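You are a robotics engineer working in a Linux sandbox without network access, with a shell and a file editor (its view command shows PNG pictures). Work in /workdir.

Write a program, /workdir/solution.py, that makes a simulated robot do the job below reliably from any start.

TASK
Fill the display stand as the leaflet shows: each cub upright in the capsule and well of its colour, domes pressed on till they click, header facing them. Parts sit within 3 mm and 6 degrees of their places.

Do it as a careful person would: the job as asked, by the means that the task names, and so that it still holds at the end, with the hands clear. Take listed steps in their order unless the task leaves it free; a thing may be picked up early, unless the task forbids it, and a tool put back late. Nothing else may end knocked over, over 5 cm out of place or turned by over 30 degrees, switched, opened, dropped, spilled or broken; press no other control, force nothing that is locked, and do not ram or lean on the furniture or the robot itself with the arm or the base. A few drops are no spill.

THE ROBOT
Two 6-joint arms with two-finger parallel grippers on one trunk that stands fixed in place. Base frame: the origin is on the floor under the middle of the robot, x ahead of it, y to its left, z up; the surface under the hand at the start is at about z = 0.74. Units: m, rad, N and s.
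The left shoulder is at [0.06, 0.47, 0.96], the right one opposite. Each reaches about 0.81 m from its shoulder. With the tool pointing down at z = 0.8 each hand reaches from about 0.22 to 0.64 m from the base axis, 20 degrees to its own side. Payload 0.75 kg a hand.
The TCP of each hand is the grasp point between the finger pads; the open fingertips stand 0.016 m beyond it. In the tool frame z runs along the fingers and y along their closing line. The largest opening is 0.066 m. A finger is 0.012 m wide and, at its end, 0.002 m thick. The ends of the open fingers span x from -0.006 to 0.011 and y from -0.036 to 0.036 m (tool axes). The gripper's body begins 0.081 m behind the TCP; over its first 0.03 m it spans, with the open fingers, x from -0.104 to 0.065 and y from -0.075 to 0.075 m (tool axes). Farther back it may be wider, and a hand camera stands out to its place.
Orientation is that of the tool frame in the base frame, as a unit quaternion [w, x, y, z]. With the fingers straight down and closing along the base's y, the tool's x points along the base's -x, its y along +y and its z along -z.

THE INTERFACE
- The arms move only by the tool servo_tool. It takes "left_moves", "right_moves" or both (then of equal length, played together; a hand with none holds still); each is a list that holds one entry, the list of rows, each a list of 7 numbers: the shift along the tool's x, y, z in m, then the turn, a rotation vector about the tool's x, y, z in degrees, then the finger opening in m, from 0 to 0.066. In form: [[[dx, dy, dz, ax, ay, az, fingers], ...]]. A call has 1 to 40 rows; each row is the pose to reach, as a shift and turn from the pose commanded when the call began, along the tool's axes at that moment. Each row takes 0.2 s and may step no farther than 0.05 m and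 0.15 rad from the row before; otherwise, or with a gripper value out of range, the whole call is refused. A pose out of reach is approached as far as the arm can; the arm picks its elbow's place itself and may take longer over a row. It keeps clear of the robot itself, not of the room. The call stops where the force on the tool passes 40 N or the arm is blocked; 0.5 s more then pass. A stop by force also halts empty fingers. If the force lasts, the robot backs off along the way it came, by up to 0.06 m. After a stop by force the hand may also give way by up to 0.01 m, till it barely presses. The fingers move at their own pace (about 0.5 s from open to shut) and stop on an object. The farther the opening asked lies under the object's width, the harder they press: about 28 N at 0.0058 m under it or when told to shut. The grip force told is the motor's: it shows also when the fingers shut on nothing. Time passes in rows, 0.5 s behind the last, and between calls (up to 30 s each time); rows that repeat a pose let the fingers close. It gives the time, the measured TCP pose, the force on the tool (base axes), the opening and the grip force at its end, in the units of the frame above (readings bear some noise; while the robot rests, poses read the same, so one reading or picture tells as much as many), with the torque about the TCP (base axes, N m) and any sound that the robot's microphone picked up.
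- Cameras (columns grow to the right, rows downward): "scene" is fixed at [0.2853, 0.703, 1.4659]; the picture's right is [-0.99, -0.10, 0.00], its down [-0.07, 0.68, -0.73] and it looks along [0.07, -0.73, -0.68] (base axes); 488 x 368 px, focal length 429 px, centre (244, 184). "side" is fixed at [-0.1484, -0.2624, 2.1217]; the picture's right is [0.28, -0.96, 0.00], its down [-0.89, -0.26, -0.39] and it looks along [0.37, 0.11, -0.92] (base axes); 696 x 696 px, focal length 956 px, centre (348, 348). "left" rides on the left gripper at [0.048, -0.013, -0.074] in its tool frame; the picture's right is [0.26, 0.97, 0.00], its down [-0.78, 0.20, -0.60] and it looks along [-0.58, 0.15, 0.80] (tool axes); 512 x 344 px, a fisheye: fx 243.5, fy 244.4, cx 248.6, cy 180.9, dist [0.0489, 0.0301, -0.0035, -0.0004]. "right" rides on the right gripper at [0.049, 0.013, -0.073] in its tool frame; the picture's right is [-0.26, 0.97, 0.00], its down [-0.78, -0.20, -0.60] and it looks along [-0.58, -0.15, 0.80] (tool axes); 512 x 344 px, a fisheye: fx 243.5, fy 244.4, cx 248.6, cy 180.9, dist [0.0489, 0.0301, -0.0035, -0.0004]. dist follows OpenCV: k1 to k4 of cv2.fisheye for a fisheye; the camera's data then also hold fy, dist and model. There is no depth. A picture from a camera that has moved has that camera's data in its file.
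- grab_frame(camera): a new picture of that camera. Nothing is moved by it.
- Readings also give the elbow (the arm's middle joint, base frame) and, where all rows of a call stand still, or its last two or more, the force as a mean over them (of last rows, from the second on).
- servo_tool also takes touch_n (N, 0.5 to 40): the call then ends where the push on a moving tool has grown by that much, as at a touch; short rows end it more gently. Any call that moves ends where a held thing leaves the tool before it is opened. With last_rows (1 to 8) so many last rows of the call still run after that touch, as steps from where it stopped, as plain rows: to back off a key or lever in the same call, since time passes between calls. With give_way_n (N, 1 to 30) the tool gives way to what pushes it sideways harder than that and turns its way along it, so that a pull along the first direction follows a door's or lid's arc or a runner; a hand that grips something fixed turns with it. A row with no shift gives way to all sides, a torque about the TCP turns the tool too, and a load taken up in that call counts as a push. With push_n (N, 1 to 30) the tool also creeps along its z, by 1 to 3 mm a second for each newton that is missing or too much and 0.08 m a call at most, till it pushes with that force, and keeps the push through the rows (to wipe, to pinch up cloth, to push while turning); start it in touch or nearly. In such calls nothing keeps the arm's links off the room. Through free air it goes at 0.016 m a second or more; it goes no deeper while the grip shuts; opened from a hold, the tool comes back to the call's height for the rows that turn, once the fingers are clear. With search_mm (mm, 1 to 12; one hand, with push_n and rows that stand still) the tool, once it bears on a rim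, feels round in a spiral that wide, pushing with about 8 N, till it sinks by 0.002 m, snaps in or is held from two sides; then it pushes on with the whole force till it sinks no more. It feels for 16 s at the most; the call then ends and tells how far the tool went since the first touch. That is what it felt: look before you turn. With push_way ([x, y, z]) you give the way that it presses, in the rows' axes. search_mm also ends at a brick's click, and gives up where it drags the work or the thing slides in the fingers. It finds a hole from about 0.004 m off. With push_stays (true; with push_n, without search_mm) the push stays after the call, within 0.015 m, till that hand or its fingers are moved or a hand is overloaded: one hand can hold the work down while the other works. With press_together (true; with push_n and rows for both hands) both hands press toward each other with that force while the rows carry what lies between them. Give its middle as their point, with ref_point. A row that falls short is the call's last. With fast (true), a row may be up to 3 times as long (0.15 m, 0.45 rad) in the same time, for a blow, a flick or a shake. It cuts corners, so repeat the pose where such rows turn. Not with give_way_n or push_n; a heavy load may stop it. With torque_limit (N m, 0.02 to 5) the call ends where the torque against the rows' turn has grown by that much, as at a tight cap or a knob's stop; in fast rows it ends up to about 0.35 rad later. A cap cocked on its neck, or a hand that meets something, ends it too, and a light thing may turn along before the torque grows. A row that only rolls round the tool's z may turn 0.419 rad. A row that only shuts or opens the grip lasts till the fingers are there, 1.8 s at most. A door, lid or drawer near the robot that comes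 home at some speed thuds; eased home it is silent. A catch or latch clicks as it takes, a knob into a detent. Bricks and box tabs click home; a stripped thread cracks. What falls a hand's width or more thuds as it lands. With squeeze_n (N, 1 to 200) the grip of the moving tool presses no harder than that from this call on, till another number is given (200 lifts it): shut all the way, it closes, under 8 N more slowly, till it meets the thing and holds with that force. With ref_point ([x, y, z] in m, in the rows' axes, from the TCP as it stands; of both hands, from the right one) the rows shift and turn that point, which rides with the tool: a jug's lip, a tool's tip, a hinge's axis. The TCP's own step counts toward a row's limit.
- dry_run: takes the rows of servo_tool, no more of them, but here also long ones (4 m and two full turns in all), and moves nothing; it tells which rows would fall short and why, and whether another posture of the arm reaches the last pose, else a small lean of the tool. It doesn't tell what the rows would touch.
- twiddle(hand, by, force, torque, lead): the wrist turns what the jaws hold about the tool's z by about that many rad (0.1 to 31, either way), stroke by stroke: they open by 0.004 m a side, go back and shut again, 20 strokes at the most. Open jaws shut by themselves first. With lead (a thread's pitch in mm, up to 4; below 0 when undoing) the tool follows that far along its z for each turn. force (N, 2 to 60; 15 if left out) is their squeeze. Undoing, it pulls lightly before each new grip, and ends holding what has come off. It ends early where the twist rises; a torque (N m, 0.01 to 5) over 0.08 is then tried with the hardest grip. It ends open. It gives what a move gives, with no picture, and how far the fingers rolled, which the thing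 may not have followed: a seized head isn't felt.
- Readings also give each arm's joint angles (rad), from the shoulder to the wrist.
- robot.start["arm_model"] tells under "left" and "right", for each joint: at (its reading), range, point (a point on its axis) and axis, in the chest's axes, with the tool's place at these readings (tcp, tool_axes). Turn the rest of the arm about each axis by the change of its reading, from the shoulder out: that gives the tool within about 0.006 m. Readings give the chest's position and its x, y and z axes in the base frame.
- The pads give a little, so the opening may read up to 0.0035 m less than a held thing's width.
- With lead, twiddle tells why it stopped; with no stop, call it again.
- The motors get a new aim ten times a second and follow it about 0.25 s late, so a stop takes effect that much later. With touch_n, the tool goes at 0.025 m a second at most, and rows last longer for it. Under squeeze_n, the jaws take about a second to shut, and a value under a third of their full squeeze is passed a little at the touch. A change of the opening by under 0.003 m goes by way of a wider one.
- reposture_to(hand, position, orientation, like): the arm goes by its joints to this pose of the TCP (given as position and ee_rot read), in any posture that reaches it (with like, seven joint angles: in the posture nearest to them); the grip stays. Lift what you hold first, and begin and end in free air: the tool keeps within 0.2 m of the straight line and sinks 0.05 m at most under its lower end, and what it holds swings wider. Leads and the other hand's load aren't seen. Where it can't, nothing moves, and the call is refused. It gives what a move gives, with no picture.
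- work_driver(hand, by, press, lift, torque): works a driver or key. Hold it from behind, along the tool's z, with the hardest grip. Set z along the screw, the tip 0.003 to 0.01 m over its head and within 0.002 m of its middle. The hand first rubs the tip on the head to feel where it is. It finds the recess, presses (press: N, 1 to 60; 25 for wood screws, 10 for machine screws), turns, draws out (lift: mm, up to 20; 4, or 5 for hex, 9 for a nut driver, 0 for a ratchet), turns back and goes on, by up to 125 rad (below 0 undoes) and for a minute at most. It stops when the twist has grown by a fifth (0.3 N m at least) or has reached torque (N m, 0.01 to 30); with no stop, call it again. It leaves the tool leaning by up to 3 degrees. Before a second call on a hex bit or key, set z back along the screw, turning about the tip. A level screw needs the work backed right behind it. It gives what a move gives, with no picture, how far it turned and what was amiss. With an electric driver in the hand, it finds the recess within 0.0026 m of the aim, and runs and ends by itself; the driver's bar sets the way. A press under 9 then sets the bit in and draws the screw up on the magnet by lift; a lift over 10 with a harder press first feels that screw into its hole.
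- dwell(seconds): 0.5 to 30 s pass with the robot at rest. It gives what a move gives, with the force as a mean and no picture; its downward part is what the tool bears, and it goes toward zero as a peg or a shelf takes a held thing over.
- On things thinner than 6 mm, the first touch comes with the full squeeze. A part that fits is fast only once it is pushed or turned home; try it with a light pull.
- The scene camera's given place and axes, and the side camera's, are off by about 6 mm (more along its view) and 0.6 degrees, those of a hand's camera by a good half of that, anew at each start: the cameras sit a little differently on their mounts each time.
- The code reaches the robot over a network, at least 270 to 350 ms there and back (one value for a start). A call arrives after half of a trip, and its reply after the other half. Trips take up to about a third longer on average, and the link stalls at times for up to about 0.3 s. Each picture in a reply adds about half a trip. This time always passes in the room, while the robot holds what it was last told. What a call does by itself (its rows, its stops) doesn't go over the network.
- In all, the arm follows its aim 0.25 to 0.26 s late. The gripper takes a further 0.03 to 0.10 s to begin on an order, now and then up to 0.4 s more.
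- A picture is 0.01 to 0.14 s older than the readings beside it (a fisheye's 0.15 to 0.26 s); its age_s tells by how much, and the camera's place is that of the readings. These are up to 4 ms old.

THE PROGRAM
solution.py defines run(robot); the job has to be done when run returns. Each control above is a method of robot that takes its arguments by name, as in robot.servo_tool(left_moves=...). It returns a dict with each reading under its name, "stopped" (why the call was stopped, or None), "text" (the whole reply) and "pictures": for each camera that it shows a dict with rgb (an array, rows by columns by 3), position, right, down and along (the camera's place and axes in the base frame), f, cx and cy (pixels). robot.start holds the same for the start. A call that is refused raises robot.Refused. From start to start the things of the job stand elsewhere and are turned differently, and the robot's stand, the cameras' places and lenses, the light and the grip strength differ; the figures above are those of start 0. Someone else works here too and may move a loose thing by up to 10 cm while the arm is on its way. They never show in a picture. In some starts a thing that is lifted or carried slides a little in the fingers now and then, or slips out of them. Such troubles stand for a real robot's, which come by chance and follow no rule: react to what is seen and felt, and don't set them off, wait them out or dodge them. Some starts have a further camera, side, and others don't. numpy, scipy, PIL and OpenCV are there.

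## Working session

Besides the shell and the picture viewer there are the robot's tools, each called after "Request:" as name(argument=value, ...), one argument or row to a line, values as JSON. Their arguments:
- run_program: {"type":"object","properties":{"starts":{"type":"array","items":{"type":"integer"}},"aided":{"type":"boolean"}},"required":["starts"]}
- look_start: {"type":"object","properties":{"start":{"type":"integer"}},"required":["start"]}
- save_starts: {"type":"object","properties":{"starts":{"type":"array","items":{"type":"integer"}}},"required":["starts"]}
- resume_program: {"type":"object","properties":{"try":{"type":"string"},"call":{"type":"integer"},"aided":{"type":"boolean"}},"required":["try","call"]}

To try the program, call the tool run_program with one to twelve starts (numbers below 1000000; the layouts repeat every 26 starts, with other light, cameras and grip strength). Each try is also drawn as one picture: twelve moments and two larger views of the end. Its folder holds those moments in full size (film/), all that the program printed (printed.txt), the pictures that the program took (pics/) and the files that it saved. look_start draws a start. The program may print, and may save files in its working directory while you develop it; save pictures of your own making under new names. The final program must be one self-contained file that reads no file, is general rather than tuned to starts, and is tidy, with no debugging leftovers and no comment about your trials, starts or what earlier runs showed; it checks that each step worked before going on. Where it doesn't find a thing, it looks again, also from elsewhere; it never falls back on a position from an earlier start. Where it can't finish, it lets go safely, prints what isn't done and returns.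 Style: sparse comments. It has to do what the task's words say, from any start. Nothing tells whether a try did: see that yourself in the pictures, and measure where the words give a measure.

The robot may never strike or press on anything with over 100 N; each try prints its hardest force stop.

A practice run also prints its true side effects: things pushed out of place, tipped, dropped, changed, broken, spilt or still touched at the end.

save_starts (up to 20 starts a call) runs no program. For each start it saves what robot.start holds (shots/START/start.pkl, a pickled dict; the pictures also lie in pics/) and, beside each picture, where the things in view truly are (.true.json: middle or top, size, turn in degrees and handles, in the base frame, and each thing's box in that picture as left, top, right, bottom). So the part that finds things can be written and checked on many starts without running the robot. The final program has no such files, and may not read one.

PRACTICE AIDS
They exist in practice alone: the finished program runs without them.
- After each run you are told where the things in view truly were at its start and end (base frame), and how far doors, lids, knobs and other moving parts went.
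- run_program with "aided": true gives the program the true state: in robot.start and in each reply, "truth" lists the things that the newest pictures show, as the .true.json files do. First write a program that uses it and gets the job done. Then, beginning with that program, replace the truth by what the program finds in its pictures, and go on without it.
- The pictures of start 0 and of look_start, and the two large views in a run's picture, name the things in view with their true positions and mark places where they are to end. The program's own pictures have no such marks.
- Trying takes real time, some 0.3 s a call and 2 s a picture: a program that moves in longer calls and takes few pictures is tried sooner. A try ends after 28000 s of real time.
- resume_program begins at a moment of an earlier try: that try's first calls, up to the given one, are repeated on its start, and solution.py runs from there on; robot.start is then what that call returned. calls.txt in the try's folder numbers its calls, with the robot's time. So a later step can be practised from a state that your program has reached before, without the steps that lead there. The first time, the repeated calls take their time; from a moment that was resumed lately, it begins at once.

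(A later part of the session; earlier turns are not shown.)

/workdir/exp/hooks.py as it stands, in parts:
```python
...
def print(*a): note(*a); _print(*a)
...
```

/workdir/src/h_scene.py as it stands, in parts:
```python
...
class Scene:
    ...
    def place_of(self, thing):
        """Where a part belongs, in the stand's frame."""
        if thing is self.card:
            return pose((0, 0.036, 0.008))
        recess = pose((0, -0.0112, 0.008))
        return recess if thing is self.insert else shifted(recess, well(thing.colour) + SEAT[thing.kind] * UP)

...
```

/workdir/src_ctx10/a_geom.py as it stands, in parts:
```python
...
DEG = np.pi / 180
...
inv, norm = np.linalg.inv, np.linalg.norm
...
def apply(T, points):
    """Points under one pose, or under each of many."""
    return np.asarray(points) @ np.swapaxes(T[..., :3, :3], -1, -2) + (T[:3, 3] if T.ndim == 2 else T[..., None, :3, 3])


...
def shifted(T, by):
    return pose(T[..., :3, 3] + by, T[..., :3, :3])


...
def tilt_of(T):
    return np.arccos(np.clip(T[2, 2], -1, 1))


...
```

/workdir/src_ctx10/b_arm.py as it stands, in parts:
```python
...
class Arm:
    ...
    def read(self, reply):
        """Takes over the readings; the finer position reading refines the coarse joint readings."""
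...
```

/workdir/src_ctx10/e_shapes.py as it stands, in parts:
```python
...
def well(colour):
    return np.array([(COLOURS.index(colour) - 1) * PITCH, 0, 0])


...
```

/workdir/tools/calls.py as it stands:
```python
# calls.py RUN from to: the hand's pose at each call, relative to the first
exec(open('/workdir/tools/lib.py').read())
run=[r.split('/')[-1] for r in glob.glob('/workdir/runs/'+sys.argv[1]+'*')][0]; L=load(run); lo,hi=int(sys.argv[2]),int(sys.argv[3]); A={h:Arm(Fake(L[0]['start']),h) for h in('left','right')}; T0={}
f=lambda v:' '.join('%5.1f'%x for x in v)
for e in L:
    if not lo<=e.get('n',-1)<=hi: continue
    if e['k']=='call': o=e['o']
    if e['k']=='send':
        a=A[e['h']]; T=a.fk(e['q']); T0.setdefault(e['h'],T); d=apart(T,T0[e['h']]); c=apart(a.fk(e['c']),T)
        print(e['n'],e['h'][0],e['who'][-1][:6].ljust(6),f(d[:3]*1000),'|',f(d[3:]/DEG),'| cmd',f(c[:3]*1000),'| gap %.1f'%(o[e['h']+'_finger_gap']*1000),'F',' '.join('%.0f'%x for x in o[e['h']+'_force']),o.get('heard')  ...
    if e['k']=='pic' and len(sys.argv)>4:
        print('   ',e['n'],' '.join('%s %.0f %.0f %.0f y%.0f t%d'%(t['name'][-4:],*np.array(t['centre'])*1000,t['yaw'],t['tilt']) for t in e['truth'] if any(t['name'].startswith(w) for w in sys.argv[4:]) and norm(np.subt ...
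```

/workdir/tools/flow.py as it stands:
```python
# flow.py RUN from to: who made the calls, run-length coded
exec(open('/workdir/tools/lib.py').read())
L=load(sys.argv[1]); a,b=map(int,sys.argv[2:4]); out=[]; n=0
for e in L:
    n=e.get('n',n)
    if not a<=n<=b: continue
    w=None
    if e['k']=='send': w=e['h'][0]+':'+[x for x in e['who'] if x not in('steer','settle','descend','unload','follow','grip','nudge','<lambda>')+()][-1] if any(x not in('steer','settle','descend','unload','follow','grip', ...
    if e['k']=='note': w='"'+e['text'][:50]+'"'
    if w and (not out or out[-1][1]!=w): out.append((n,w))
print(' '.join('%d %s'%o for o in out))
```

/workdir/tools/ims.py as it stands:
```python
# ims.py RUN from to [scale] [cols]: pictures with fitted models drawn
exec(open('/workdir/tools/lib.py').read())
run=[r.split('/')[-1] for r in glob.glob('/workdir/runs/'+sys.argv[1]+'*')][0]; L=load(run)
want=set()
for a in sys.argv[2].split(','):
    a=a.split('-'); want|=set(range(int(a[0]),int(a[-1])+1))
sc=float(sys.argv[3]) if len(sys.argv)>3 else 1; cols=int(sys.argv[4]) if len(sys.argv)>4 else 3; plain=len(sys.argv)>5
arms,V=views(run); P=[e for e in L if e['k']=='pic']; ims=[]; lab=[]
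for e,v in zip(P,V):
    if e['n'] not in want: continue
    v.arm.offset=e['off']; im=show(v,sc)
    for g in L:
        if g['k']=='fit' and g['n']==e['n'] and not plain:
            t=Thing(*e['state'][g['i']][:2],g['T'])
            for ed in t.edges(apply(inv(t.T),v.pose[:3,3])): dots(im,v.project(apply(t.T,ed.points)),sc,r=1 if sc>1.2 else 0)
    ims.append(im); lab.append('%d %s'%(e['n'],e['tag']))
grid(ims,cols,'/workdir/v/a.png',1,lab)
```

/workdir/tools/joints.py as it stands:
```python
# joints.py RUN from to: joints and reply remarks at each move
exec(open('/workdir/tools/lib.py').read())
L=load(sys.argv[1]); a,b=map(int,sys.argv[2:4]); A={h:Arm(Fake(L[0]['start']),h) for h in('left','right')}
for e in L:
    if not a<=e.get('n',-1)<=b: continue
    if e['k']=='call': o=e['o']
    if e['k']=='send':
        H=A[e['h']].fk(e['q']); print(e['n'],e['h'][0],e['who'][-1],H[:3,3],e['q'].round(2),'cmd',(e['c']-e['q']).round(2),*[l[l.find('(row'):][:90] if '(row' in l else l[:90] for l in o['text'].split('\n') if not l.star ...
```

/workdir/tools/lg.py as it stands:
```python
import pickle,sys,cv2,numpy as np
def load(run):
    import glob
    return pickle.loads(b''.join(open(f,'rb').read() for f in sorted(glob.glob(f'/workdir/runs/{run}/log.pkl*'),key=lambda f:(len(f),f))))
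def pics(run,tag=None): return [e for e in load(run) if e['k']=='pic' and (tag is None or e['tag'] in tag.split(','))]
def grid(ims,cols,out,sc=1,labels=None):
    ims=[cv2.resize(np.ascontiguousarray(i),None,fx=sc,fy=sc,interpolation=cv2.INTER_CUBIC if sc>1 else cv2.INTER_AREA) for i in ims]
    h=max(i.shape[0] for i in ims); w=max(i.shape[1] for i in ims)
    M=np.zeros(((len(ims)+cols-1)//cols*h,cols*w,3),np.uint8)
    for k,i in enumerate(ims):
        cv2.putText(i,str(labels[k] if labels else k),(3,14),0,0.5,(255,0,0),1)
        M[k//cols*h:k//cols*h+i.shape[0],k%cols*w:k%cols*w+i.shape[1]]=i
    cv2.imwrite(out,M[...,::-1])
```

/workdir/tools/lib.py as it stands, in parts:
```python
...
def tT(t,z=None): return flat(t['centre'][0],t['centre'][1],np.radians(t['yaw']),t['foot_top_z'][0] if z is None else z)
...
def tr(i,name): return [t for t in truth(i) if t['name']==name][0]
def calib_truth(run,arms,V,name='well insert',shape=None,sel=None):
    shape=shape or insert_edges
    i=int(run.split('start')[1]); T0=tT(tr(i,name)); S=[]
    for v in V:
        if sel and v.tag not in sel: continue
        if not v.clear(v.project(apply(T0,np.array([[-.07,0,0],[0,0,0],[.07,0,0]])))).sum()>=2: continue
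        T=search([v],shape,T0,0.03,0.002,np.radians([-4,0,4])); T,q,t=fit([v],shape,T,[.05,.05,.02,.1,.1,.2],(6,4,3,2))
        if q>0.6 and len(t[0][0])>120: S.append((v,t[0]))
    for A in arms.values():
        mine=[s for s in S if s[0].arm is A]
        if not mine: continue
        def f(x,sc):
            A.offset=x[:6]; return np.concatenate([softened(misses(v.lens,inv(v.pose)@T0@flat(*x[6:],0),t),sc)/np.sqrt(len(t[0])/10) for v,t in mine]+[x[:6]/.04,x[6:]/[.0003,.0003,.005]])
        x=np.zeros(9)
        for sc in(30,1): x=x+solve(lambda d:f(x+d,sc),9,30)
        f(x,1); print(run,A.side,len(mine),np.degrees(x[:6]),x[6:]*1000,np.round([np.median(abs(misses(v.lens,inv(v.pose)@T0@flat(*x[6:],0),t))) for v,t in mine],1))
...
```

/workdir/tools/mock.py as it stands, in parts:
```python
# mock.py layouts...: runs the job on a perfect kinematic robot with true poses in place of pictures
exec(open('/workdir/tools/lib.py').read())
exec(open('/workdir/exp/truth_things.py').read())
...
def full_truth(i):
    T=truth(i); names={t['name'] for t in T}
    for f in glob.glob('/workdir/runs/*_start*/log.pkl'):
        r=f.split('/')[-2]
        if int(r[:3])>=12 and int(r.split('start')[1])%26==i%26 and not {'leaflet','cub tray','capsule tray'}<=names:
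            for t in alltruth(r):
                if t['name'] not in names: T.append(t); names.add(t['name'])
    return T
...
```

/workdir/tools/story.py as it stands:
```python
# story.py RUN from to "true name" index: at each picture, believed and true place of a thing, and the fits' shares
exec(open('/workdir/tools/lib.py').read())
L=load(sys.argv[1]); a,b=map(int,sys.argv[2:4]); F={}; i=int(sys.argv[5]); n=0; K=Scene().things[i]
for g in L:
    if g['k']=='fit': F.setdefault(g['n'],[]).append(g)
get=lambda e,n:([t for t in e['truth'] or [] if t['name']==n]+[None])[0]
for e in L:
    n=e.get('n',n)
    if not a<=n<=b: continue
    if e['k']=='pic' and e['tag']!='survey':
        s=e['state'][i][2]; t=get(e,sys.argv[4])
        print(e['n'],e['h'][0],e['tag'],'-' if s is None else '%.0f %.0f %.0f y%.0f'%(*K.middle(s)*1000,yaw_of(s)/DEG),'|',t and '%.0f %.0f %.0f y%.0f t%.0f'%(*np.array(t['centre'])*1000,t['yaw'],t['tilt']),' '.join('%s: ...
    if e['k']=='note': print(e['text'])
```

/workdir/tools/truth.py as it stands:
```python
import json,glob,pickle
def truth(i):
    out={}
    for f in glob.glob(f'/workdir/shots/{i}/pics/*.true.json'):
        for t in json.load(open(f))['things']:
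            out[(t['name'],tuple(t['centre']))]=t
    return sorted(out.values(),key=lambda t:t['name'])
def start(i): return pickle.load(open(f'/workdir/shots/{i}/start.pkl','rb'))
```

View /workdir/runs/037_start30/film.png

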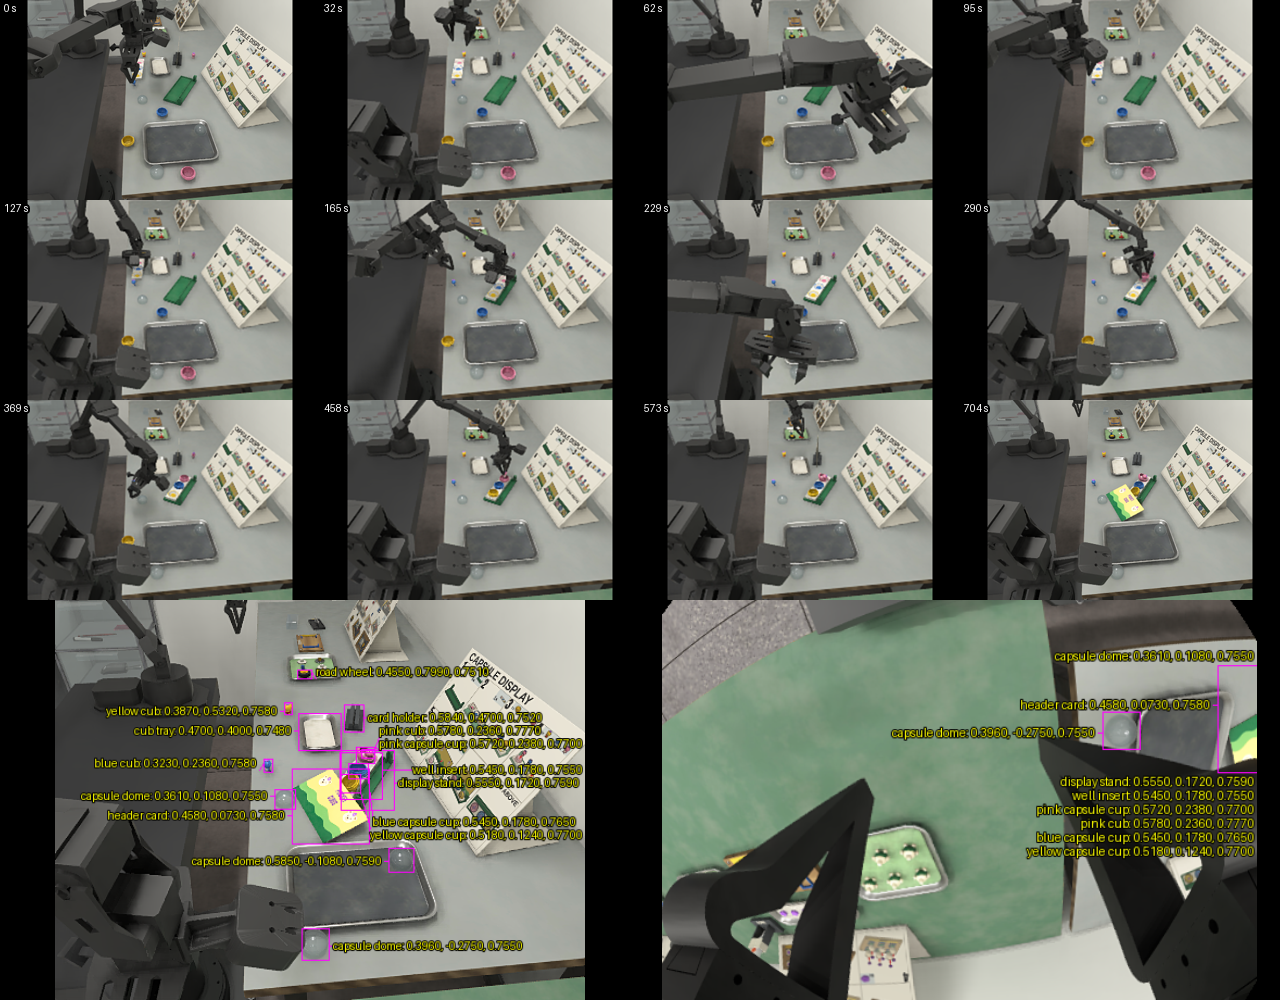

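```bash
cd /workdir && export OMP_NUM_THREADS=1 && python3 tools/story.py 037_start30 176 237 "pink cub" 5 | head -40; python3 tools/story.py 037_start30 186 237 "pink capsule cup" 2 | cut -c1-70 | head -30; python3 tools/calls.py 037_start30 194 226 | head -40; python3 tools/ims.py 037_start30 195,198,202,205,212,219 1 3 plain
```

```text
177 l approach 677 495 758 y0 | 685 486 758 y-60 t0 cub:0.86
179 l approach 679 496 762 y-59 | 685 486 758 y-60 t0 cub:0.83
181 l pick 679 496 763 y-59 | 685 486 758 y-60 t0 cub:0.84
187 l pick 681 496 806 y-59 | 689 485 802 y-60 t3 cub:0.76
189 l see_both 581 240 833 y-121 | 583 234 830 y-122 t1 cub:0.68 cub:0.69 sta:0.85 cup:0.92
190 l bring_over 581 240 833 y-121 | 583 234 830 y-122 t1 sta:0.84
192 l see_both 579 241 798 y-121 | 581 235 795 y-122 t3 cub:0.59 cub:0.60 sta:0.79 cup:0.70
195 l see_both 577 242 789 y-121 | 580 235 786 y-121 t2 cub:0.73 cub:0.74 sta:0.77 cup:0.61
198 l see_both 580 241 778 y-122 | 582 235 776 y-121 t2 cub:0.70 cub:0.64 sta:0.65 cup:0.61
202 l see_both 577 242 786 y-122 | 578 236 785 y-121 t3 cub:0.73 cub:0.72 sta:0.68 cup:0.63
205 l see_both 579 241 781 y-122 | 581 235 780 y-121 t6 cub:0.80 sta:0.65 cup:0.62
212 l check 580 241 782 y-122 | 587 233 776 y-120 t38 sta:0.79 cup:0.82 cub:0.42
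placed pink cub [0.]
the pink cub does not sit right
214 l approach 579 244 779 y-122 | 587 233 776 y-120 t38 cub:0.36 cub:0.34 cub:0.35 cub:0.67 cub:0.83
217 l approach 583 239 781 y-120 | 587 233 776 y-120 t38 cub:0.82
219 l pick 584 239 780 y-120 | 587 233 776 y-120 t38 cub:0.79
the pink cub is not in the left hand
228 l look_around 583 239 779 y-119 | 578 236 777 y-89 t73 cub:0.38 cub:0.39 cub:0.42 cub:0.49 cub:0.76
230 l look_around 583 239 779 y-119 | 578 236 777 y-89 t73 
232 l look_around 583 239 779 y-119 | 578 236 777 y-89 t73 
234 l approach 577 243 773 y-89 | 578 236 777 y-89 t73 cub:0.77
236 l face_card 580 244 769 y-89 | 578 236 777 y-89 t73 car:0.90
187 l pick 577 240 768 y-122 | 582 234 765 y3 t0 cub:0.76
189 l see_both 577 240 768 y-122 | 582 234 765 y3 t0 cub:0.68 cub:0.69
190 l bring_over 578 241 768 y-122 | 582 234 765 y3 t0 sta:0.84
192 l see_both 578 241 768 y-122 | 582 234 765 y3 t0 cub:0.59 cub:0.60
195 l see_both 578 242 768 y-122 | 582 234 765 y3 t0 cub:0.73 cub:0.74
198 l see_both 578 241 768 y-122 | 582 235 765 y3 t0 cub:0.70 cub:0.64
202 l see_both 578 242 768 y-121 | 581 235 765 y4 t0 cub:0.73 cub:0.72
205 l see_both 578 242 768 y-121 | 581 235 765 y2 t0 cub:0.80 sta:0.65
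212 l check 578 242 769 y-121 | 583 237 765 y12 t0 sta:0.79 cup:0.82 c
placed pink cub [0.]
the pink cub does not sit right
214 l approach 579 244 768 y-122 | 583 237 765 y12 t0 cub:0.36 cub:0.3
217 l approach 579 244 768 y-122 | 583 237 765 y12 t0 cub:0.82
219 l pick 579 244 768 y-122 | 583 237 765 y12 t0 cub:0.79
the pink cub is not in the left hand
228 l look_around 579 244 768 y-122 | 572 238 770 y1 t25 cub:0.38 cub:
230 l look_around 579 244 768 y-122 | 572 238 770 y1 t25 
232 l look_around 579 244 768 y-122 | 572 238 770 y1 t25 
234 l approach 579 244 768 y-122 | 572 238 770 y1 t25 cub:0.77
236 l face_card 579 244 768 y-122 | 572 238 770 y1 t25 car:0.90
194 l glide    0.0   0.0   0.0 |   0.0   0.0   0.0 | cmd  -2.1   4.6  -6.7 | gap 24.4 F 2 -1 5  
196 l nudge    1.3  -0.7 -11.1 |  -0.1  -0.3  -0.0 | cmd  -3.4   5.3  -8.5 | gap 24.4 F 4 -1 7  
197 l unload   1.7  -0.5 -10.9 |  -0.0  -0.5  -0.1 | cmd   0.5   0.1   4.3 | gap 24.5 F 3 -1 -1  
199 l steer    0.9  -0.0  -2.9 |   0.6   0.7  -0.3 | cmd   5.9  -3.5  17.0 | gap 24.5 F -0 -0 -7  
200 l glide   -2.5  -0.4   0.0 |   1.1  -0.7   0.1 | cmd  -1.5   5.7  -5.6 | gap 24.5 F 0 -1 4  
201 l glide   -1.7   0.2  -1.3 |   1.3  -0.9  -0.2 | cmd  -1.8   5.1  -4.0 | gap 24.5 F 2 -1 4  
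203 l nudge   -0.0  -0.6  -8.9 |   1.0  -1.3  -0.1 | cmd  -3.5   5.9  -7.8 | gap 24.5 F 3 -2 5  
204 l unload   0.5  -0.8  -7.2 |   1.0  -1.2  -0.0 | cmd   0.6   1.0   5.3 | gap 24.5 F 3 -2 -2  
206 l grip     0.4  -0.9  -7.2 |   1.0  -1.3  -0.1 | cmd   0.7   1.1   5.3 | gap 24.5 F -4 2 -1  
207 l grip     0.5  -2.4  -6.9 |   0.8  -1.4  -0.1 | cmd   0.6   2.6   5.0 | gap 27.9 F 2 -1 -0  
208 l steer   -0.3  -1.7  -0.3 |   1.4  -0.2   0.1 | cmd   4.9  -1.5  16.5 | gap 27.9 F -0 -0 -7  
209 l grip    -0.4  -1.6   0.6 |   1.5  -0.1   0.1 | cmd   5.0  -1.6  15.7 | gap 39.9 F 2 -1 -6  
210 l steer    0.3  -2.0  14.6 |   1.3  -0.6   0.1 | cmd   1.4  -0.5  15.3 | gap 39.9 F 8 -3 -5  
211 l steer    0.3  -1.6  39.4 |   1.6  -0.2   0.4 | cmd   4.0  -1.2  16.5 | gap 39.9 F -1 0 -6  
213 l follow  -0.6  -4.3  36.2 |  42.9   7.0 -87.7 | cmd   0.0  -2.3  -0.9 | gap 39.9 F -15 10 2  
216 l follow   6.9  -1.0  26.5 | -19.1  33.0 161.3 | cmd   1.3   3.0   4.7 | gap 39.9 F 11 -5 -1  
218 l steer    4.2   2.7  -6.3 | -18.0  31.8 162.5 | cmd  -0.6   2.3  -2.2 | gap 39.9 F -9 2 2  
220 l steer   10.7   0.7 -11.6 | -18.1  31.7 162.6 | cmd  -0.2   2.1  -2.1 | gap 39.9 F -15 6 2  
221 l unload  13.3   0.5  -6.9 | -18.6  31.5 162.2 | cmd   0.5  -0.3   5.1 | gap 39.9 F -12 5 -1  
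222 l steer    9.7   0.7 -15.2 | -18.8  31.4 162.7 | cmd  -1.5  -2.9  11.3 | gap 39.9 F 21 -7 -5  
223 l grip     9.4   0.3 -13.8 | -18.8  31.4 162.7 | cmd  -1.2  -2.5   9.9 | gap 0.0 F 19 -6 -5  
224 l steer    7.9  -0.6  -1.7 | -18.6  31.4 162.7 | cmd  -0.9  -1.4  12.9 | gap 0.0 F 16 -5 -4  
225 l steer    8.5  -1.4  31.1 | -18.4  31.6 162.6 | cmd   4.7   2.2  17.0 | gap 0.0 F 1 -0 -7  
```

View /workdir/v/a.png

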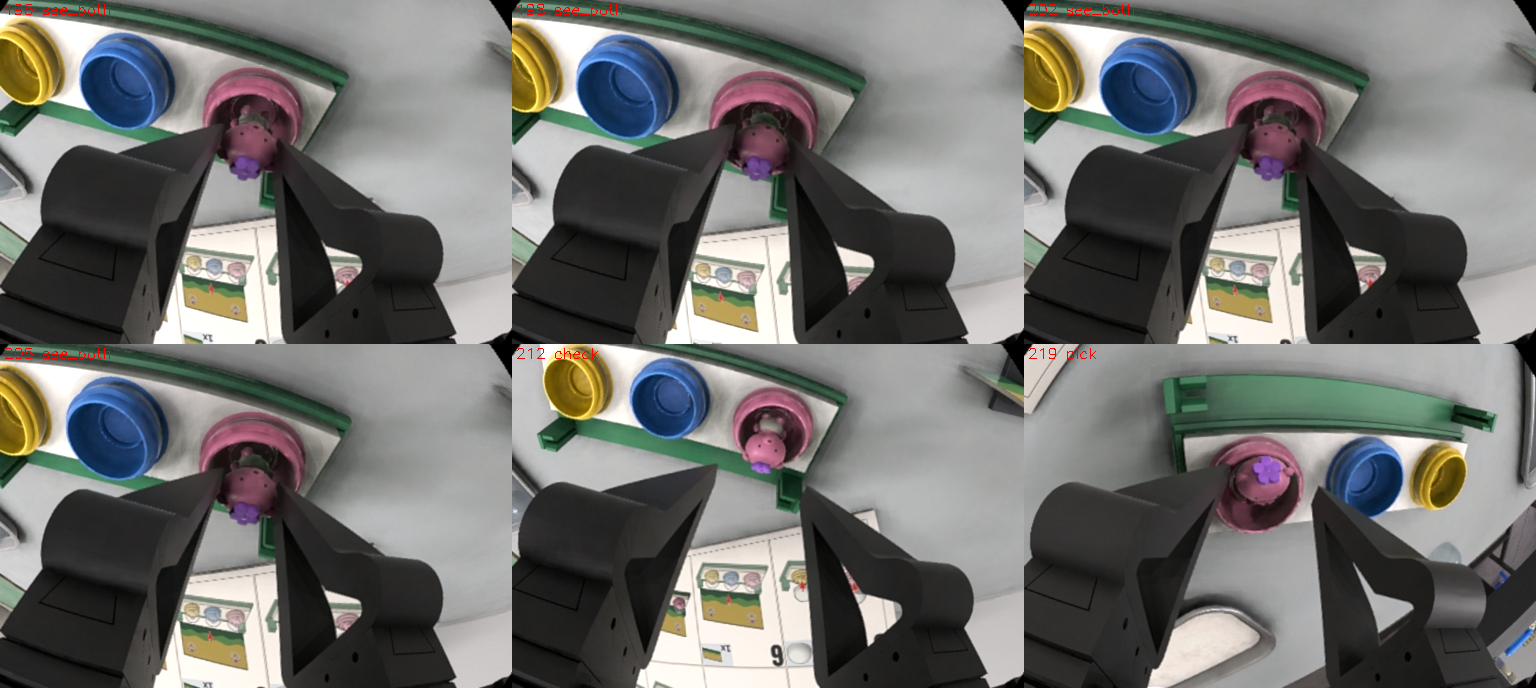

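```bash
cd /workdir && export OMP_NUM_THREADS=1 && cat > tools/lowers.py <<'E'
# lowers.py kind RUNglobs: every lowering: measured and true offsets, shortfall, outcome
exec(open('/workdir/tools/lib.py').read())
import os
kind=sys.argv[1]; S=Scene(); R=[]
for run in sorted(r.split('/')[-1] for p in sys.argv[2:] for r in glob.glob('/workdir/runs/'+p) if glob.glob(r+'/log.pkl')):
    f='/workdir/v/slim_%s.pkl'%run
    if not os.path.exists(f): pickle.dump([{k:v for k,v in e.items() if k not in('pic','start')} for e in load(run)],open(f,'wb'))
    L=pickle.load(open(f,'rb'))
    for i,e in enumerate(L):
        if e['k']!='sink' or not e['what'].endswith(kind): continue
        col=e['what'].split()[0]; idx=[str(t) for t in S.things].index(e['what'])
        P=[j for j in range(i,min(i+400,len(L))) if L[j]['k']=='pic'][:2]
        if len(P)<2: continue
        p,q=L[P[0]],L[P[1]]; fits=[g for g in L[P[0]:P[1]] if g['k']=='fit']
        own=[g for g in fits if g['i']==idx]; own=max(own,key=lambda g:g['share']+.1*(g is own[0]))
        st=[g for g in fits if g['i']==0][0]['T']; cup=[g for g in fits if g['what'].endswith('cup') and g['i']!=idx]
        seat=st@S.place_of(S.things[idx])
        if cup and cup[0]['share']>.35: seat=shifted(seat,(cup[0]['T']-cup[0]['T0'])[:3,3])
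        off=1000*(own['T']-seat)[:3,3]
        get=lambda e,n:([t for t in e['truth'] or [] if t['name']==n]+[None])[0]
        def true(e):
            if kind=='cub': a,b=get(e,col+' cub'),get(e,col+' capsule cup'); ref=b and np.add(b['centre'],(0,0,.011))
            else: a,b=get(e,col+' capsule cup'),get(e,'well insert'); ref=b and apply(tT(b,.765),well(col))
            return np.r_[1000*(a['centre']-ref),a['tilt']] if a and b else np.full(4,np.nan)
        R.append(dict(run=run,n=e['n'],col=col,off=off,tilt=tilt_of(own['T'])/DEG,share=own['share'],d0=e['d0']*1000,d=e['d']*1000,true=true(p),after=true(q) if q['tag']!='see_both' else None,gap=p['g']*1000,h=e['h']))
pickle.dump(R,open('/workdir/v/lowers_%s.pkl'%kind,'wb'))
print(len(R))
for r in R:
    t,a=r['true'],r['after']
    if a is None or t[2]>1.2 or a[3]>3 or os.environ.get('ALL'):
        print(r['run'][1:].replace('start',''),r['n'],r['col'][0],r['h'][0],'gap %.0f'%r['gap'],'meas %.1f z %.1f t %.0f sh %.2f'%(norm(r['off'][:2]),r['off'][2],r['tilt'],r['share']),'| short %.1f drift %.1f'%(-r['d'][2],norm((r['d']-r['d0'])[:2])),'| true %.1f z %.1f t %.0f'%(norm(t[:2]),t[2],t[3]),'->','again' if a is None else 'z %.0f t %.0f'%(a[2],a[3]))
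E
python3 tools/lowers.py cub '03[4-7]*' | head -70
```

```text
87
34_14 265 b r gap 20 meas 2.0 z 1.9 t 1 sh 0.82 | short 4.6 drift 2.0 | true 0.0 z 0.0 t 2 -> again
34_14 271 b r gap 20 meas 1.6 z 4.1 t 0 sh 0.85 | short 6.6 drift 1.8 | true 1.4 z 2.0 t 2 -> z 0 t 0
34_5 250 b l gap 24 meas 0.9 z 2.3 t 4 sh 0.85 | short 4.1 drift 1.7 | true 1.4 z 0.0 t 5 -> z 1 t 23
34_5 298 b r gap 20 meas 7.6 z 5.3 t 2 sh 0.78 | short 8.1 drift 2.8 | true 7.2 z 4.0 t 4 -> again
34_5 314 b r gap 20 meas 8.5 z 8.1 t 3 sh 0.77 | short 10.1 drift 6.9 | true 13.9 z 0.0 t 6 -> again
34_5 330 b r gap 20 meas 11.9 z 9.4 t 14 sh 0.76 | short 8.8 drift 9.0 | true 17.9 z -3.0 t 16 -> again
34_9 236 b l gap 20 meas 1.7 z 1.1 t 2 sh 0.79 | short 4.0 drift 0.8 | true 1.0 z 0.0 t 2 -> again
36_17 440 p r gap 19 meas 1.8 z -0.1 t 2 sh 0.67 | short 2.7 drift 1.4 | true 2.2 z 0.0 t 2 -> again
36_17 449 p r gap 19 meas 2.0 z 0.1 t 1 sh 0.68 | short 3.1 drift 0.7 | true 1.4 z 0.0 t 3 -> again
36_17 561 b l gap 20 meas 2.0 z 4.4 t 2 sh 0.67 | short 6.3 drift 3.2 | true 2.2 z 1.0 t 6 -> again
36_23 231 b l gap 20 meas 2.2 z 2.3 t 2 sh 0.75 | short 5.3 drift 2.6 | true 1.4 z 1.0 t 5 -> again
36_24 199 p l gap 20 meas 1.8 z 1.4 t 1 sh 0.79 | short 4.4 drift 1.8 | true 1.0 z 0.0 t 2 -> again
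36_24 237 p l gap 22 meas 2.4 z 2.6 t 2 sh 0.72 | short 5.4 drift 2.2 | true 1.0 z 0.0 t 1 -> again
36_24 243 p l gap 22 meas 2.6 z 1.5 t 3 sh 0.77 | short 4.0 drift 2.0 | true 0.0 z 0.0 t 1 -> again
36_24 250 p l gap 21 meas 2.3 z 1.0 t 2 sh 0.73 | short 3.9 drift 1.5 | true 0.0 z 0.0 t 1 -> again
37_23 250 b l gap 20 meas 1.9 z 2.1 t 2 sh 0.76 | short 5.4 drift 2.1 | true 1.0 z 0.0 t 2 -> again
37_30 197 p l gap 24 meas 3.9 z -2.1 t 1 sh 0.70 | short 2.1 drift 2.1 | true 0.0 z 0.0 t 2 -> again
37_30 204 p l gap 24 meas 1.3 z 2.1 t 4 sh 0.80 | short 5.4 drift 2.7 | true 0.0 z 4.0 t 6 -> z 0 t 38
37_38 169 p l gap 20 meas 3.4 z -0.8 t 4 sh 0.71 | short 2.6 drift 1.2 | true 1.0 z 0.0 t 1 -> again
37_38 178 p l gap 20 meas 2.7 z -0.3 t 3 sh 0.73 | short 2.5 drift 1.2 | true 1.0 z 0.0 t 2 -> again
37_38 192 p l gap 20 meas 3.6 z -0.8 t 3 sh 0.75 | short 2.9 drift 1.9 | true 0.0 z 0.0 t 1 -> again
```

```bash
cd /workdir && export OMP_NUM_THREADS=1 && cat > /tmp/t.py <<'E'
import pickle,numpy as np
np.set_printoptions(precision=1,suppress=True,linewidth=200)
R=pickle.load(open('/workdir/v/lowers_cub.pkl','rb'))
ok=[r for r in R if abs(r['true'][2])<1.2 and np.hypot(*r['true'][:2])<3]
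print(len(ok))
for name,f in (('beside',lambda r:np.hypot(*r['off'][:2])),('z',lambda r:r['off'][2]),('short',lambda r:-r['d'][2]),('tilt',lambda r:r['tilt'])):
    print(name,np.percentile([f(r) for r in ok],[0,5,25,50,75,95,100]))
print('gaps',np.histogram([r['gap'] for r in R],[0,19,21,23,30])[0])
for r in R:
    if r['gap']>22.5: print(r['run'],r['n'],r['off'],r['true'],r['after'])
E
python3 /tmp/t.py; python3 tools/cubs.py '037*' | head -40
```

```text
81
beside [0.1 0.4 0.7 1.1 1.5 2.6 3.9]
z [-2.1 -0.8  0.3  1.4  2.   3.   4.4]
short [1.6 2.2 3.  3.9 4.6 5.7 7.8]
tilt [0.1 0.4 0.8 1.3 2.1 3.9 5.3]
gaps [ 1 68  4 14]
034_start11 203 [-0.  -0.1 -0.8] [1. 0. 0. 1.] [0. 0. 0. 0.]
034_start11 264 [ 0.4 -1.5  1.7] [ 2. -2. -1.  4.] [1. 0. 0. 0.]
034_start15 217 [1.3 0.5 0.8] [0. 0. 0. 2.] [-1.  0.  0.  0.]
034_start16 222 [ 0.1 -0.5  2.4] [0. 0. 0. 3.] [0. 1. 0. 0.]
034_start5 250 [-0.5  0.7  2.3] [ 1. -1.  0.  5.] [ 5.  3.  1. 23.]
036_start22 215 [1.4 0.  0.1] [ 1. -1.  0.  5.] [ 0. -1.  0.  0.]
036_start22 250 [-0.  -0.5  1.6] [ 1. -1.  0.  3.] [1. 0. 0. 0.]
036_start22 345 [1.2 0.3 2.2] [ 2. -1.  0.  6.] [1. 0. 0. 0.]
036_start23 198 [0.3 0.  0.7] [2. 0. 0. 2.] [ 0. -1.  0.  0.]
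036_start5 240 [-0.8  0.4  2.1] [ 1.  0. -1.  0.] [ 1. -1.  0.  0.]
036_start5 281 [ 0.2 -0.5  2. ] [ 2. -2.  0.  4.] [ 0. -1.  0.  0.]
037_start23 214 [ 0.4 -0.1  1.3] [3. 0. 0. 3.] [2. 0. 0. 0.]
037_start30 197 [ 3.5 -1.8 -2.1] [0. 0. 0. 2.] None
037_start30 204 [ 1.3 -0.4  2.1] [0. 0. 4. 6.] [ 4. -4.  0. 38.]
start17 248 p r bel  0.2  0.5  3.1 t1 | true  0.8 -1.2 10.0 t1  y 0 | true  0.0  0.0 11.0 t0  y 2 lean -23 head 179
start17 309 b l bel -1.2  0.0  7.2 t1 | true -1.4 -1.7 11.0 t6  y 1 | true  0.8 -1.2 11.0 t0  y 3 lean -43 head 10
start17 363 y l bel -0.4  0.1  5.7 t1 | true  0.6 -2.2 11.0 t1  y-1 | true -0.4 -2.0 11.0 t0  y-12 lean -29 head -1
start17 395 y l bel -0.5  0.0  5.8 t1 | true -0.2 -1.0 11.0 t3  y 0 | true  0.8 -1.2 11.0 t0  y 1 lean -36 head -2
start17 425 y l bel -0.8  0.3  6.2 t2 | true -0.2 -1.0 11.0 t3  y 0 | true -0.2 -1.0 11.0 t0  y-1 lean -35 head -2
start21 177 p l bel -0.2  1.0  3.2 t1 | true  0.0  0.0 11.0 t1  y 0 | true -0.1 -1.0 11.0 t0  y 0 lean -28 head 180
start21 208 b r bel -0.9  1.1  6.7 t3 | true -1.1 -0.9 11.0 t2  y 1 | true -0.1 -2.0 10.0 t0  y-3 lean 7 head 180
start21 262 y r bel -1.0  0.7  4.5 t1 | true -1.0  0.1 11.0 t0  y 0 | true -0.1 -1.0 11.0 t0  y-1 lean -23 head -1
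start23 215 p l bel -0.1 -0.4  5.3 t3 | true -0.1 -3.0 11.0 t3  y 0 | true -0.1 -2.0 11.0 t0  y 0 lean -24 head 90
start23 257 b l bel -1.3 -0.3  5.8 t2 | true -1.0 -1.0 11.0 t4  y-1 | true -0.0 -1.0 11.0 t0  y-1 lean -29 head 0
start23 285 y l bel -0.2  0.8  6.0 t2 | true -0.0 -1.0 11.0 t1  y-1 | true  0.0  0.0 11.0 t0  y-4 lean -15 head -1
start30 205 p l bel -0.3  1.3  6.1 t4 | true  0.0  0.0 15.0 t6  y 2 | true  1.2  5.5 11.0 t38 y 3 lean 13 head 94
start35 272 p l bel -0.5 -0.6  3.2 t1 | true -1.0 -1.0 11.0 t0  y 0 | true -0.0 -1.0 11.0 t0  y-3 lean -23 head 180
start35 302 b l bel  0.6  0.4  5.9 t1 | true  1.0 -1.0 11.0 t1  y 0 | true  1.0 -0.0 11.0 t0  y-1 lean -37 head 180
start35 352 y r bel -1.4 -0.5  7.0 t1 | true -1.0 -1.0 12.0 t2  y 1 | true -0.0 -1.0 11.0 t0  y-1 lean -23 head 0
start38 203 p l bel  1.1 -1.0  4.3 t2 | true  0.6 -1.9 10.0 t2  y-1 | true -1.0 -0.3 11.0 t0  y 0 lean 14 head -1
start38 236 b l bel  0.9  0.5  5.3 t1 | true  1.2 -0.7 10.0 t2  y 0 | true -0.7 -1.2 11.0 t0  y-7 lean -37 head 179
start38 290 y r bel  1.2 -0.5  7.0 t0 | true  0.3 -1.0 10.0 t0  y 2 | true -0.4 -2.2 11.0 t0  y-3 lean -14 head -178
start46 200 p l bel -0.2 -0.2  4.0 t1 | true -0.1 -1.0 11.0 t0  y 0 | true -1.1 -0.9 11.0 t0  y 0 lean -23 head 180
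start46 228 b l bel  0.2  0.8  5.6 t0 | true  0.0  0.0 11.0 t1  y 0 | true -0.1 -1.0 11.0 t0  y 0 lean -29 head 179
start46 280 y r bel -0.8 -0.5  5.0 t1 | true -1.1 -0.9 11.0 t0  y 0 | true  0.0  0.0 11.0 t0  y 1 lean -24 head -1
```

```bash
cd /workdir && export OMP_NUM_THREADS=1 && python3 tools/lowers.py cup '03[4-7]*' | head -50; python3 tools/flow.py 037_start22 140 260 | cut -c1-900
```

```text
100
34_11 176 y r gap 46 meas 1.2 z 1.2 t 1 sh 0.85 | short 4.2 drift 1.7 | true 1.3 z 2.0 t 0 -> z 0 t 0
34_14 166 y r gap 47 meas 1.1 z 1.3 t 1 sh 0.85 | short 4.0 drift 1.0 | true 1.1 z 2.0 t 1 -> z 0 t 0
34_15 92 p r gap 48 meas 1.1 z 1.1 t 4 sh 0.87 | short 3.6 drift 2.3 | true 1.0 z 2.0 t 2 -> z 0 t 0
34_15 115 b r gap 46 meas 1.4 z 1.2 t 0 sh 0.75 | short 4.3 drift 2.0 | true 1.4 z 3.0 t 2 -> z 0 t 0
34_17 118 b r gap 47 meas 1.3 z 1.4 t 2 sh 0.75 | short 4.1 drift 1.0 | true 1.0 z 2.0 t 1 -> z 0 t 0
34_5 163 y r gap 46 meas 1.0 z 2.6 t 1 sh 0.65 | short 6.1 drift 1.3 | true 2.3 z 3.0 t 0 -> z 1 t 0
34_5 189 y l gap 47 meas 1.3 z 2.0 t 1 sh 0.86 | short 4.6 drift 1.0 | true 1.6 z 3.0 t 2 -> z 0 t 0
36_22 140 b r gap 47 meas 0.8 z 2.7 t 2 sh 0.82 | short 5.0 drift 1.0 | true 1.4 z 4.0 t 1 -> z 0 t 0
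36_22 185 y l gap 47 meas 1.2 z 2.5 t 2 sh 0.61 | short 5.3 drift 2.7 | true 2.4 z 3.0 t 1 -> z 0 t 0
36_23 94 p r gap 47 meas 1.0 z 0.4 t 1 sh 0.80 | short 3.4 drift 1.7 | true 0.6 z 2.0 t 1 -> z 0 t 0
36_5 143 b r gap 47 meas 1.2 z 1.0 t 0 sh 0.73 | short 4.0 drift 1.3 | true 2.2 z 2.0 t 3 -> z 0 t 0
36_5 176 y r gap 47 meas 0.5 z 1.9 t 3 sh 0.62 | short 5.1 drift 1.5 | true 2.3 z 2.0 t 3 -> z 0 t 0
37_22 157 b r gap 46 meas 2.4 z 1.2 t 1 sh 0.57 | short 3.9 drift 2.1 | true 1.0 z 2.0 t 0 -> z 0 t 0
37_22 204 y l gap 47 meas 3.0 z 4.9 t 1 sh 0.76 | short 8.0 drift 3.1 | true 3.1 z 5.0 t 1 -> again
37_22 212 y l gap 47 meas 3.5 z 5.9 t 1 sh 0.76 | short 9.2 drift 3.1 | true 3.1 z 7.0 t 2 -> again
37_22 218 y l gap 47 meas 4.1 z 5.2 t 1 sh 0.79 | short 8.3 drift 4.3 | true 4.1 z 6.0 t 1 -> again
37_22 224 y l gap 47 meas 1.5 z 4.1 t 0 sh 0.77 | short 6.8 drift 1.8 | true 1.9 z 4.0 t 1 -> z 35 t 1
37_22 259 y l gap 46 meas 3.3 z 4.7 t 0 sh 0.76 | short 7.6 drift 3.2 | true 3.6 z 5.0 t 1 -> again
37_22 266 y l gap 46 meas 4.5 z 7.4 t 1 sh 0.79 | short 10.5 drift 4.4 | true 4.4 z 8.0 t 2 -> again
37_22 272 y l gap 46 meas 5.8 z 7.1 t 1 sh 0.81 | short 10.3 drift 5.2 | true 5.3 z 8.0 t 2 -> again
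37_22 280 y l gap 46 meas 6.5 z 7.3 t 1 sh 0.82 | short 10.3 drift 6.8 | true 6.0 z 8.0 t 2 -> z 33 t 1
37_22 316 y l gap 46 meas 2.9 z 4.4 t 0 sh 0.75 | short 7.4 drift 2.6 | true 3.1 z 5.0 t 1 -> again
37_22 322 y l gap 46 meas 2.7 z 6.4 t 1 sh 0.75 | short 9.4 drift 2.0 | true 2.8 z 7.0 t 2 -> again
37_22 329 y l gap 46 meas 5.0 z 8.4 t 2 sh 0.80 | short 11.5 drift 5.0 | true 4.4 z 9.0 t 2 -> again
37_22 336 y l gap 46 meas 6.0 z 6.5 t 1 sh 0.81 | short 9.3 drift 6.0 | true 6.0 z 7.0 t 2 -> z 32 t 1
37_22 370 y l gap 46 meas 2.7 z 5.8 t 0 sh 0.75 | short 8.6 drift 3.5 | true 2.8 z 6.0 t 1 -> again
37_22 376 y l gap 46 meas 5.8 z 10.8 t 2 sh 0.82 | short 13.6 drift 5.0 | true 5.7 z 11.0 t 2 -> again
37_22 382 y l gap 46 meas 3.3 z 7.5 t 1 sh 0.77 | short 10.5 drift 3.2 | true 2.8 z 8.0 t 1 -> again
37_22 388 y l gap 46 meas 4.1 z 9.0 t 2 sh 0.80 | short 12.0 drift 4.1 | true 4.1 z 10.0 t 2 -> z 35 t 0
37_22 423 y l gap 46 meas 2.5 z 5.2 t 0 sh 0.75 | short 7.9 drift 3.0 | true 2.2 z 5.0 t 1 -> again
37_22 431 y l gap 46 meas 2.7 z 6.2 t 1 sh 0.76 | short 9.4 drift 2.6 | true 2.3 z 7.0 t 1 -> again
37_22 437 y l gap 46 meas 3.9 z 5.1 t 1 sh 0.76 | short 8.2 drift 3.7 | true 3.6 z 6.0 t 1 -> again
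37_22 443 y l gap 46 meas 5.0 z 5.9 t 1 sh 0.80 | short 9.0 drift 4.7 | true 5.0 z 7.0 t 1 -> z 33 t 0
37_22 478 y l gap 46 meas 8.7 z 13.2 t 1 sh 0.80 | short 15.9 drift 8.7 | true 8.6 z 14.0 t 2 -> again
37_22 485 y l gap 46 meas 7.4 z 12.7 t 2 sh 0.80 | short 15.7 drift 6.9 | true 7.2 z 13.0 t 2 -> again
37_22 493 y l gap 46 meas 5.9 z 11.0 t 1 sh 0.80 | short 14.2 drift 6.0 | true 5.8 z 12.0 t 2 -> again
37_22 499 y l gap 46 meas 4.7 z 11.1 t 2 sh 0.79 | short 14.0 drift 4.7 | true 4.4 z 12.0 t 2 -> z 33 t 1
37_22 534 y l gap 46 meas 4.2 z 5.0 t 0 sh 0.80 | short 8.1 drift 3.9 | true 4.2 z 6.0 t 1 -> again
37_22 540 y l gap 46 meas 4.6 z 7.3 t 1 sh 0.81 | short 10.0 drift 4.9 | true 4.4 z 8.0 t 1 -> again
37_22 547 y l gap 46 meas 4.0 z 7.1 t 1 sh 0.76 | short 10.3 drift 3.9 | true 4.1 z 8.0 t 1 -> again
37_22 553 y l gap 46 meas 4.5 z 7.4 t 1 sh 0.80 | short 10.5 drift 4.9 | true 4.2 z 8.0 t 1 -> z 33 t 0
37_35 176 y r gap 48 meas 2.3 z 2.6 t 0 sh 0.78 | short 5.3 drift 3.2 | true 3.0 z 4.0 t 1 -> z 0 t 0
140 r:rise 143 r:travel 146 r:glide 156 r:sink 159 r:release 160 r:rise 162 "placed blue cup [0.5 0.  1.6 0. ]" 163 r:travel 165 r:pick 169 r:take 170 r:rise 174 r:travel 176 r:set_down 179 r:release 180 r:rise 183 r:travel 184 l:travel 186 l:pick 191 l:take 192 l:rise 195 l:travel 198 l:glide 203 l:sink 206 l:put_in 207 l:glide 211 l:sink 214 l:put_in 215 l:glide 217 l:sink 220 l:put_in 221 l:glide 223 l:sink 226 l:put_in 226 "the yellow cup would not go into its seat" 227 l:rise 231 l:travel 233 l:set_down 236 l:release 237 l:rise 239 l:travel 241 l:pick 245 l:take 246 l:rise 251 l:travel 254 l:glide 258 l:sink
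```

```bash
cd /workdir && export OMP_NUM_THREADS=1 && python3 tools/calls.py 037_start22 198 226 | head -24; python3 tools/joints.py 037_start22 200 204 | cut -c1-200 | head -6; python3 tools/ims.py 037_start22 196,202,205,479 1 2 plain
```

```text
198 l glide    0.0   0.0   0.0 |   0.0   0.0   0.0 | cmd   3.8   3.6   1.2 | gap 47.2 F -12 6 4  
200 l glide   -1.0   0.5 -11.8 |  -0.0   0.4  -0.4 | cmd   4.4   4.2   1.3 | gap 47.2 F -13 7 5  
201 l glide   -0.5   1.0 -11.0 |  -0.2   0.1  -0.3 | cmd   4.2   4.0   0.6 | gap 47.2 F -13 7 6  
203 l nudge    1.5  -0.8 -19.8 |  -0.6  -0.5  -0.4 | cmd   2.2   5.8  -7.3 | gap 47.2 F -10 4 9  
204 l unload   2.0  -0.3 -19.8 |  -0.3  -0.7  -0.5 | cmd   2.4   0.2   9.6 | gap 47.2 F 1 1 -2  
206 l steer    3.7  -1.8 -11.7 |   0.2   0.1  -0.7 | cmd   6.1   0.1  21.0 | gap 47.2 F 3 -1 -5  
207 l glide   -1.3   1.5 -12.0 |  -0.4  -0.4  -0.5 | cmd   5.0   3.5   1.4 | gap 47.2 F -12 7 5  
208 l glide   -0.1  -0.0  -9.1 |  -0.4  -0.6  -0.2 | cmd   4.2   4.9  -1.4 | gap 47.2 F -7 3 4  
209 l glide    0.0   1.0 -12.6 |  -0.3  -0.1  -0.2 | cmd   4.1   4.1   1.2 | gap 47.2 F -11 6 4  
211 l nudge    2.2  -0.2 -19.1 |  -0.7  -0.7  -0.3 | cmd   1.9   5.3  -7.6 | gap 47.2 F -10 6 11  
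212 l unload   2.5  -0.1 -18.8 |  -0.7  -0.8  -0.3 | cmd   2.4   0.8   9.9 | gap 47.2 F 4 -2 -2  
214 l steer    3.9  -1.4 -10.9 |   0.0  -0.1  -0.6 | cmd   6.0   0.2  20.7 | gap 47.2 F -1 1 -5  
215 l glide   -0.6   1.4 -11.5 |   0.0   0.2  -0.1 | cmd   4.9   4.1   0.4 | gap 47.2 F -11 7 6  
217 l nudge    2.3  -0.4 -20.3 |  -0.2  -0.3  -0.2 | cmd   2.0   5.9  -6.7 | gap 47.2 F -11 5 8  
218 l unload   3.0  -0.4 -19.2 |   0.1  -0.5  -0.3 | cmd   2.8   0.8   8.3 | gap 47.2 F -7 6 0  
220 l steer    4.4  -2.4 -11.4 |   0.4   0.2  -0.6 | cmd   6.9   1.4  19.7 | gap 47.2 F -0 0 -5  
221 l glide   -0.5   1.5 -13.1 |   0.4  -0.3  -0.3 | cmd   4.3   3.9   1.8 | gap 47.2 F -12 6 5  
223 l nudge    0.9   0.8 -20.7 |   0.2  -0.6  -0.3 | cmd   2.9   4.6  -4.8 | gap 47.2 F -12 6 9  
224 l unload   0.9   0.8 -20.6 |   0.3  -0.7  -0.5 | cmd   3.0   0.6  10.7 | gap 47.2 F 5 -4 -3  
226 l steer    0.9   0.7  -9.0 |   0.5  -0.5  -0.5 | cmd   2.3  -0.0  16.8 | gap 47.2 F 14 -8 -8  
200 l glide [0.606 0.042 0.791] [-0.59  1.04  0.97 -0.62  0.45 -2.35] cmd [ 0.01 -0.    0.01 -0.   -0.02  0.01]
201 l glide [0.606 0.042 0.792] [-0.59  1.04  0.98 -0.62  0.45 -2.35] cmd [ 0.01 -0.    0.    0.   -0.01  0.01]
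203 l nudge [0.608 0.041 0.783] [-0.59  1.06  0.97 -0.66  0.43 -2.31] cmd [ 0.01  0.01  0.01  0.   -0.01  0.01]
204 l unload [0.609 0.041 0.783] [-0.59  1.06  0.96 -0.65  0.43 -2.31] cmd [ 0.   -0.02  0.01 -0.01 -0.01  0.01]
```

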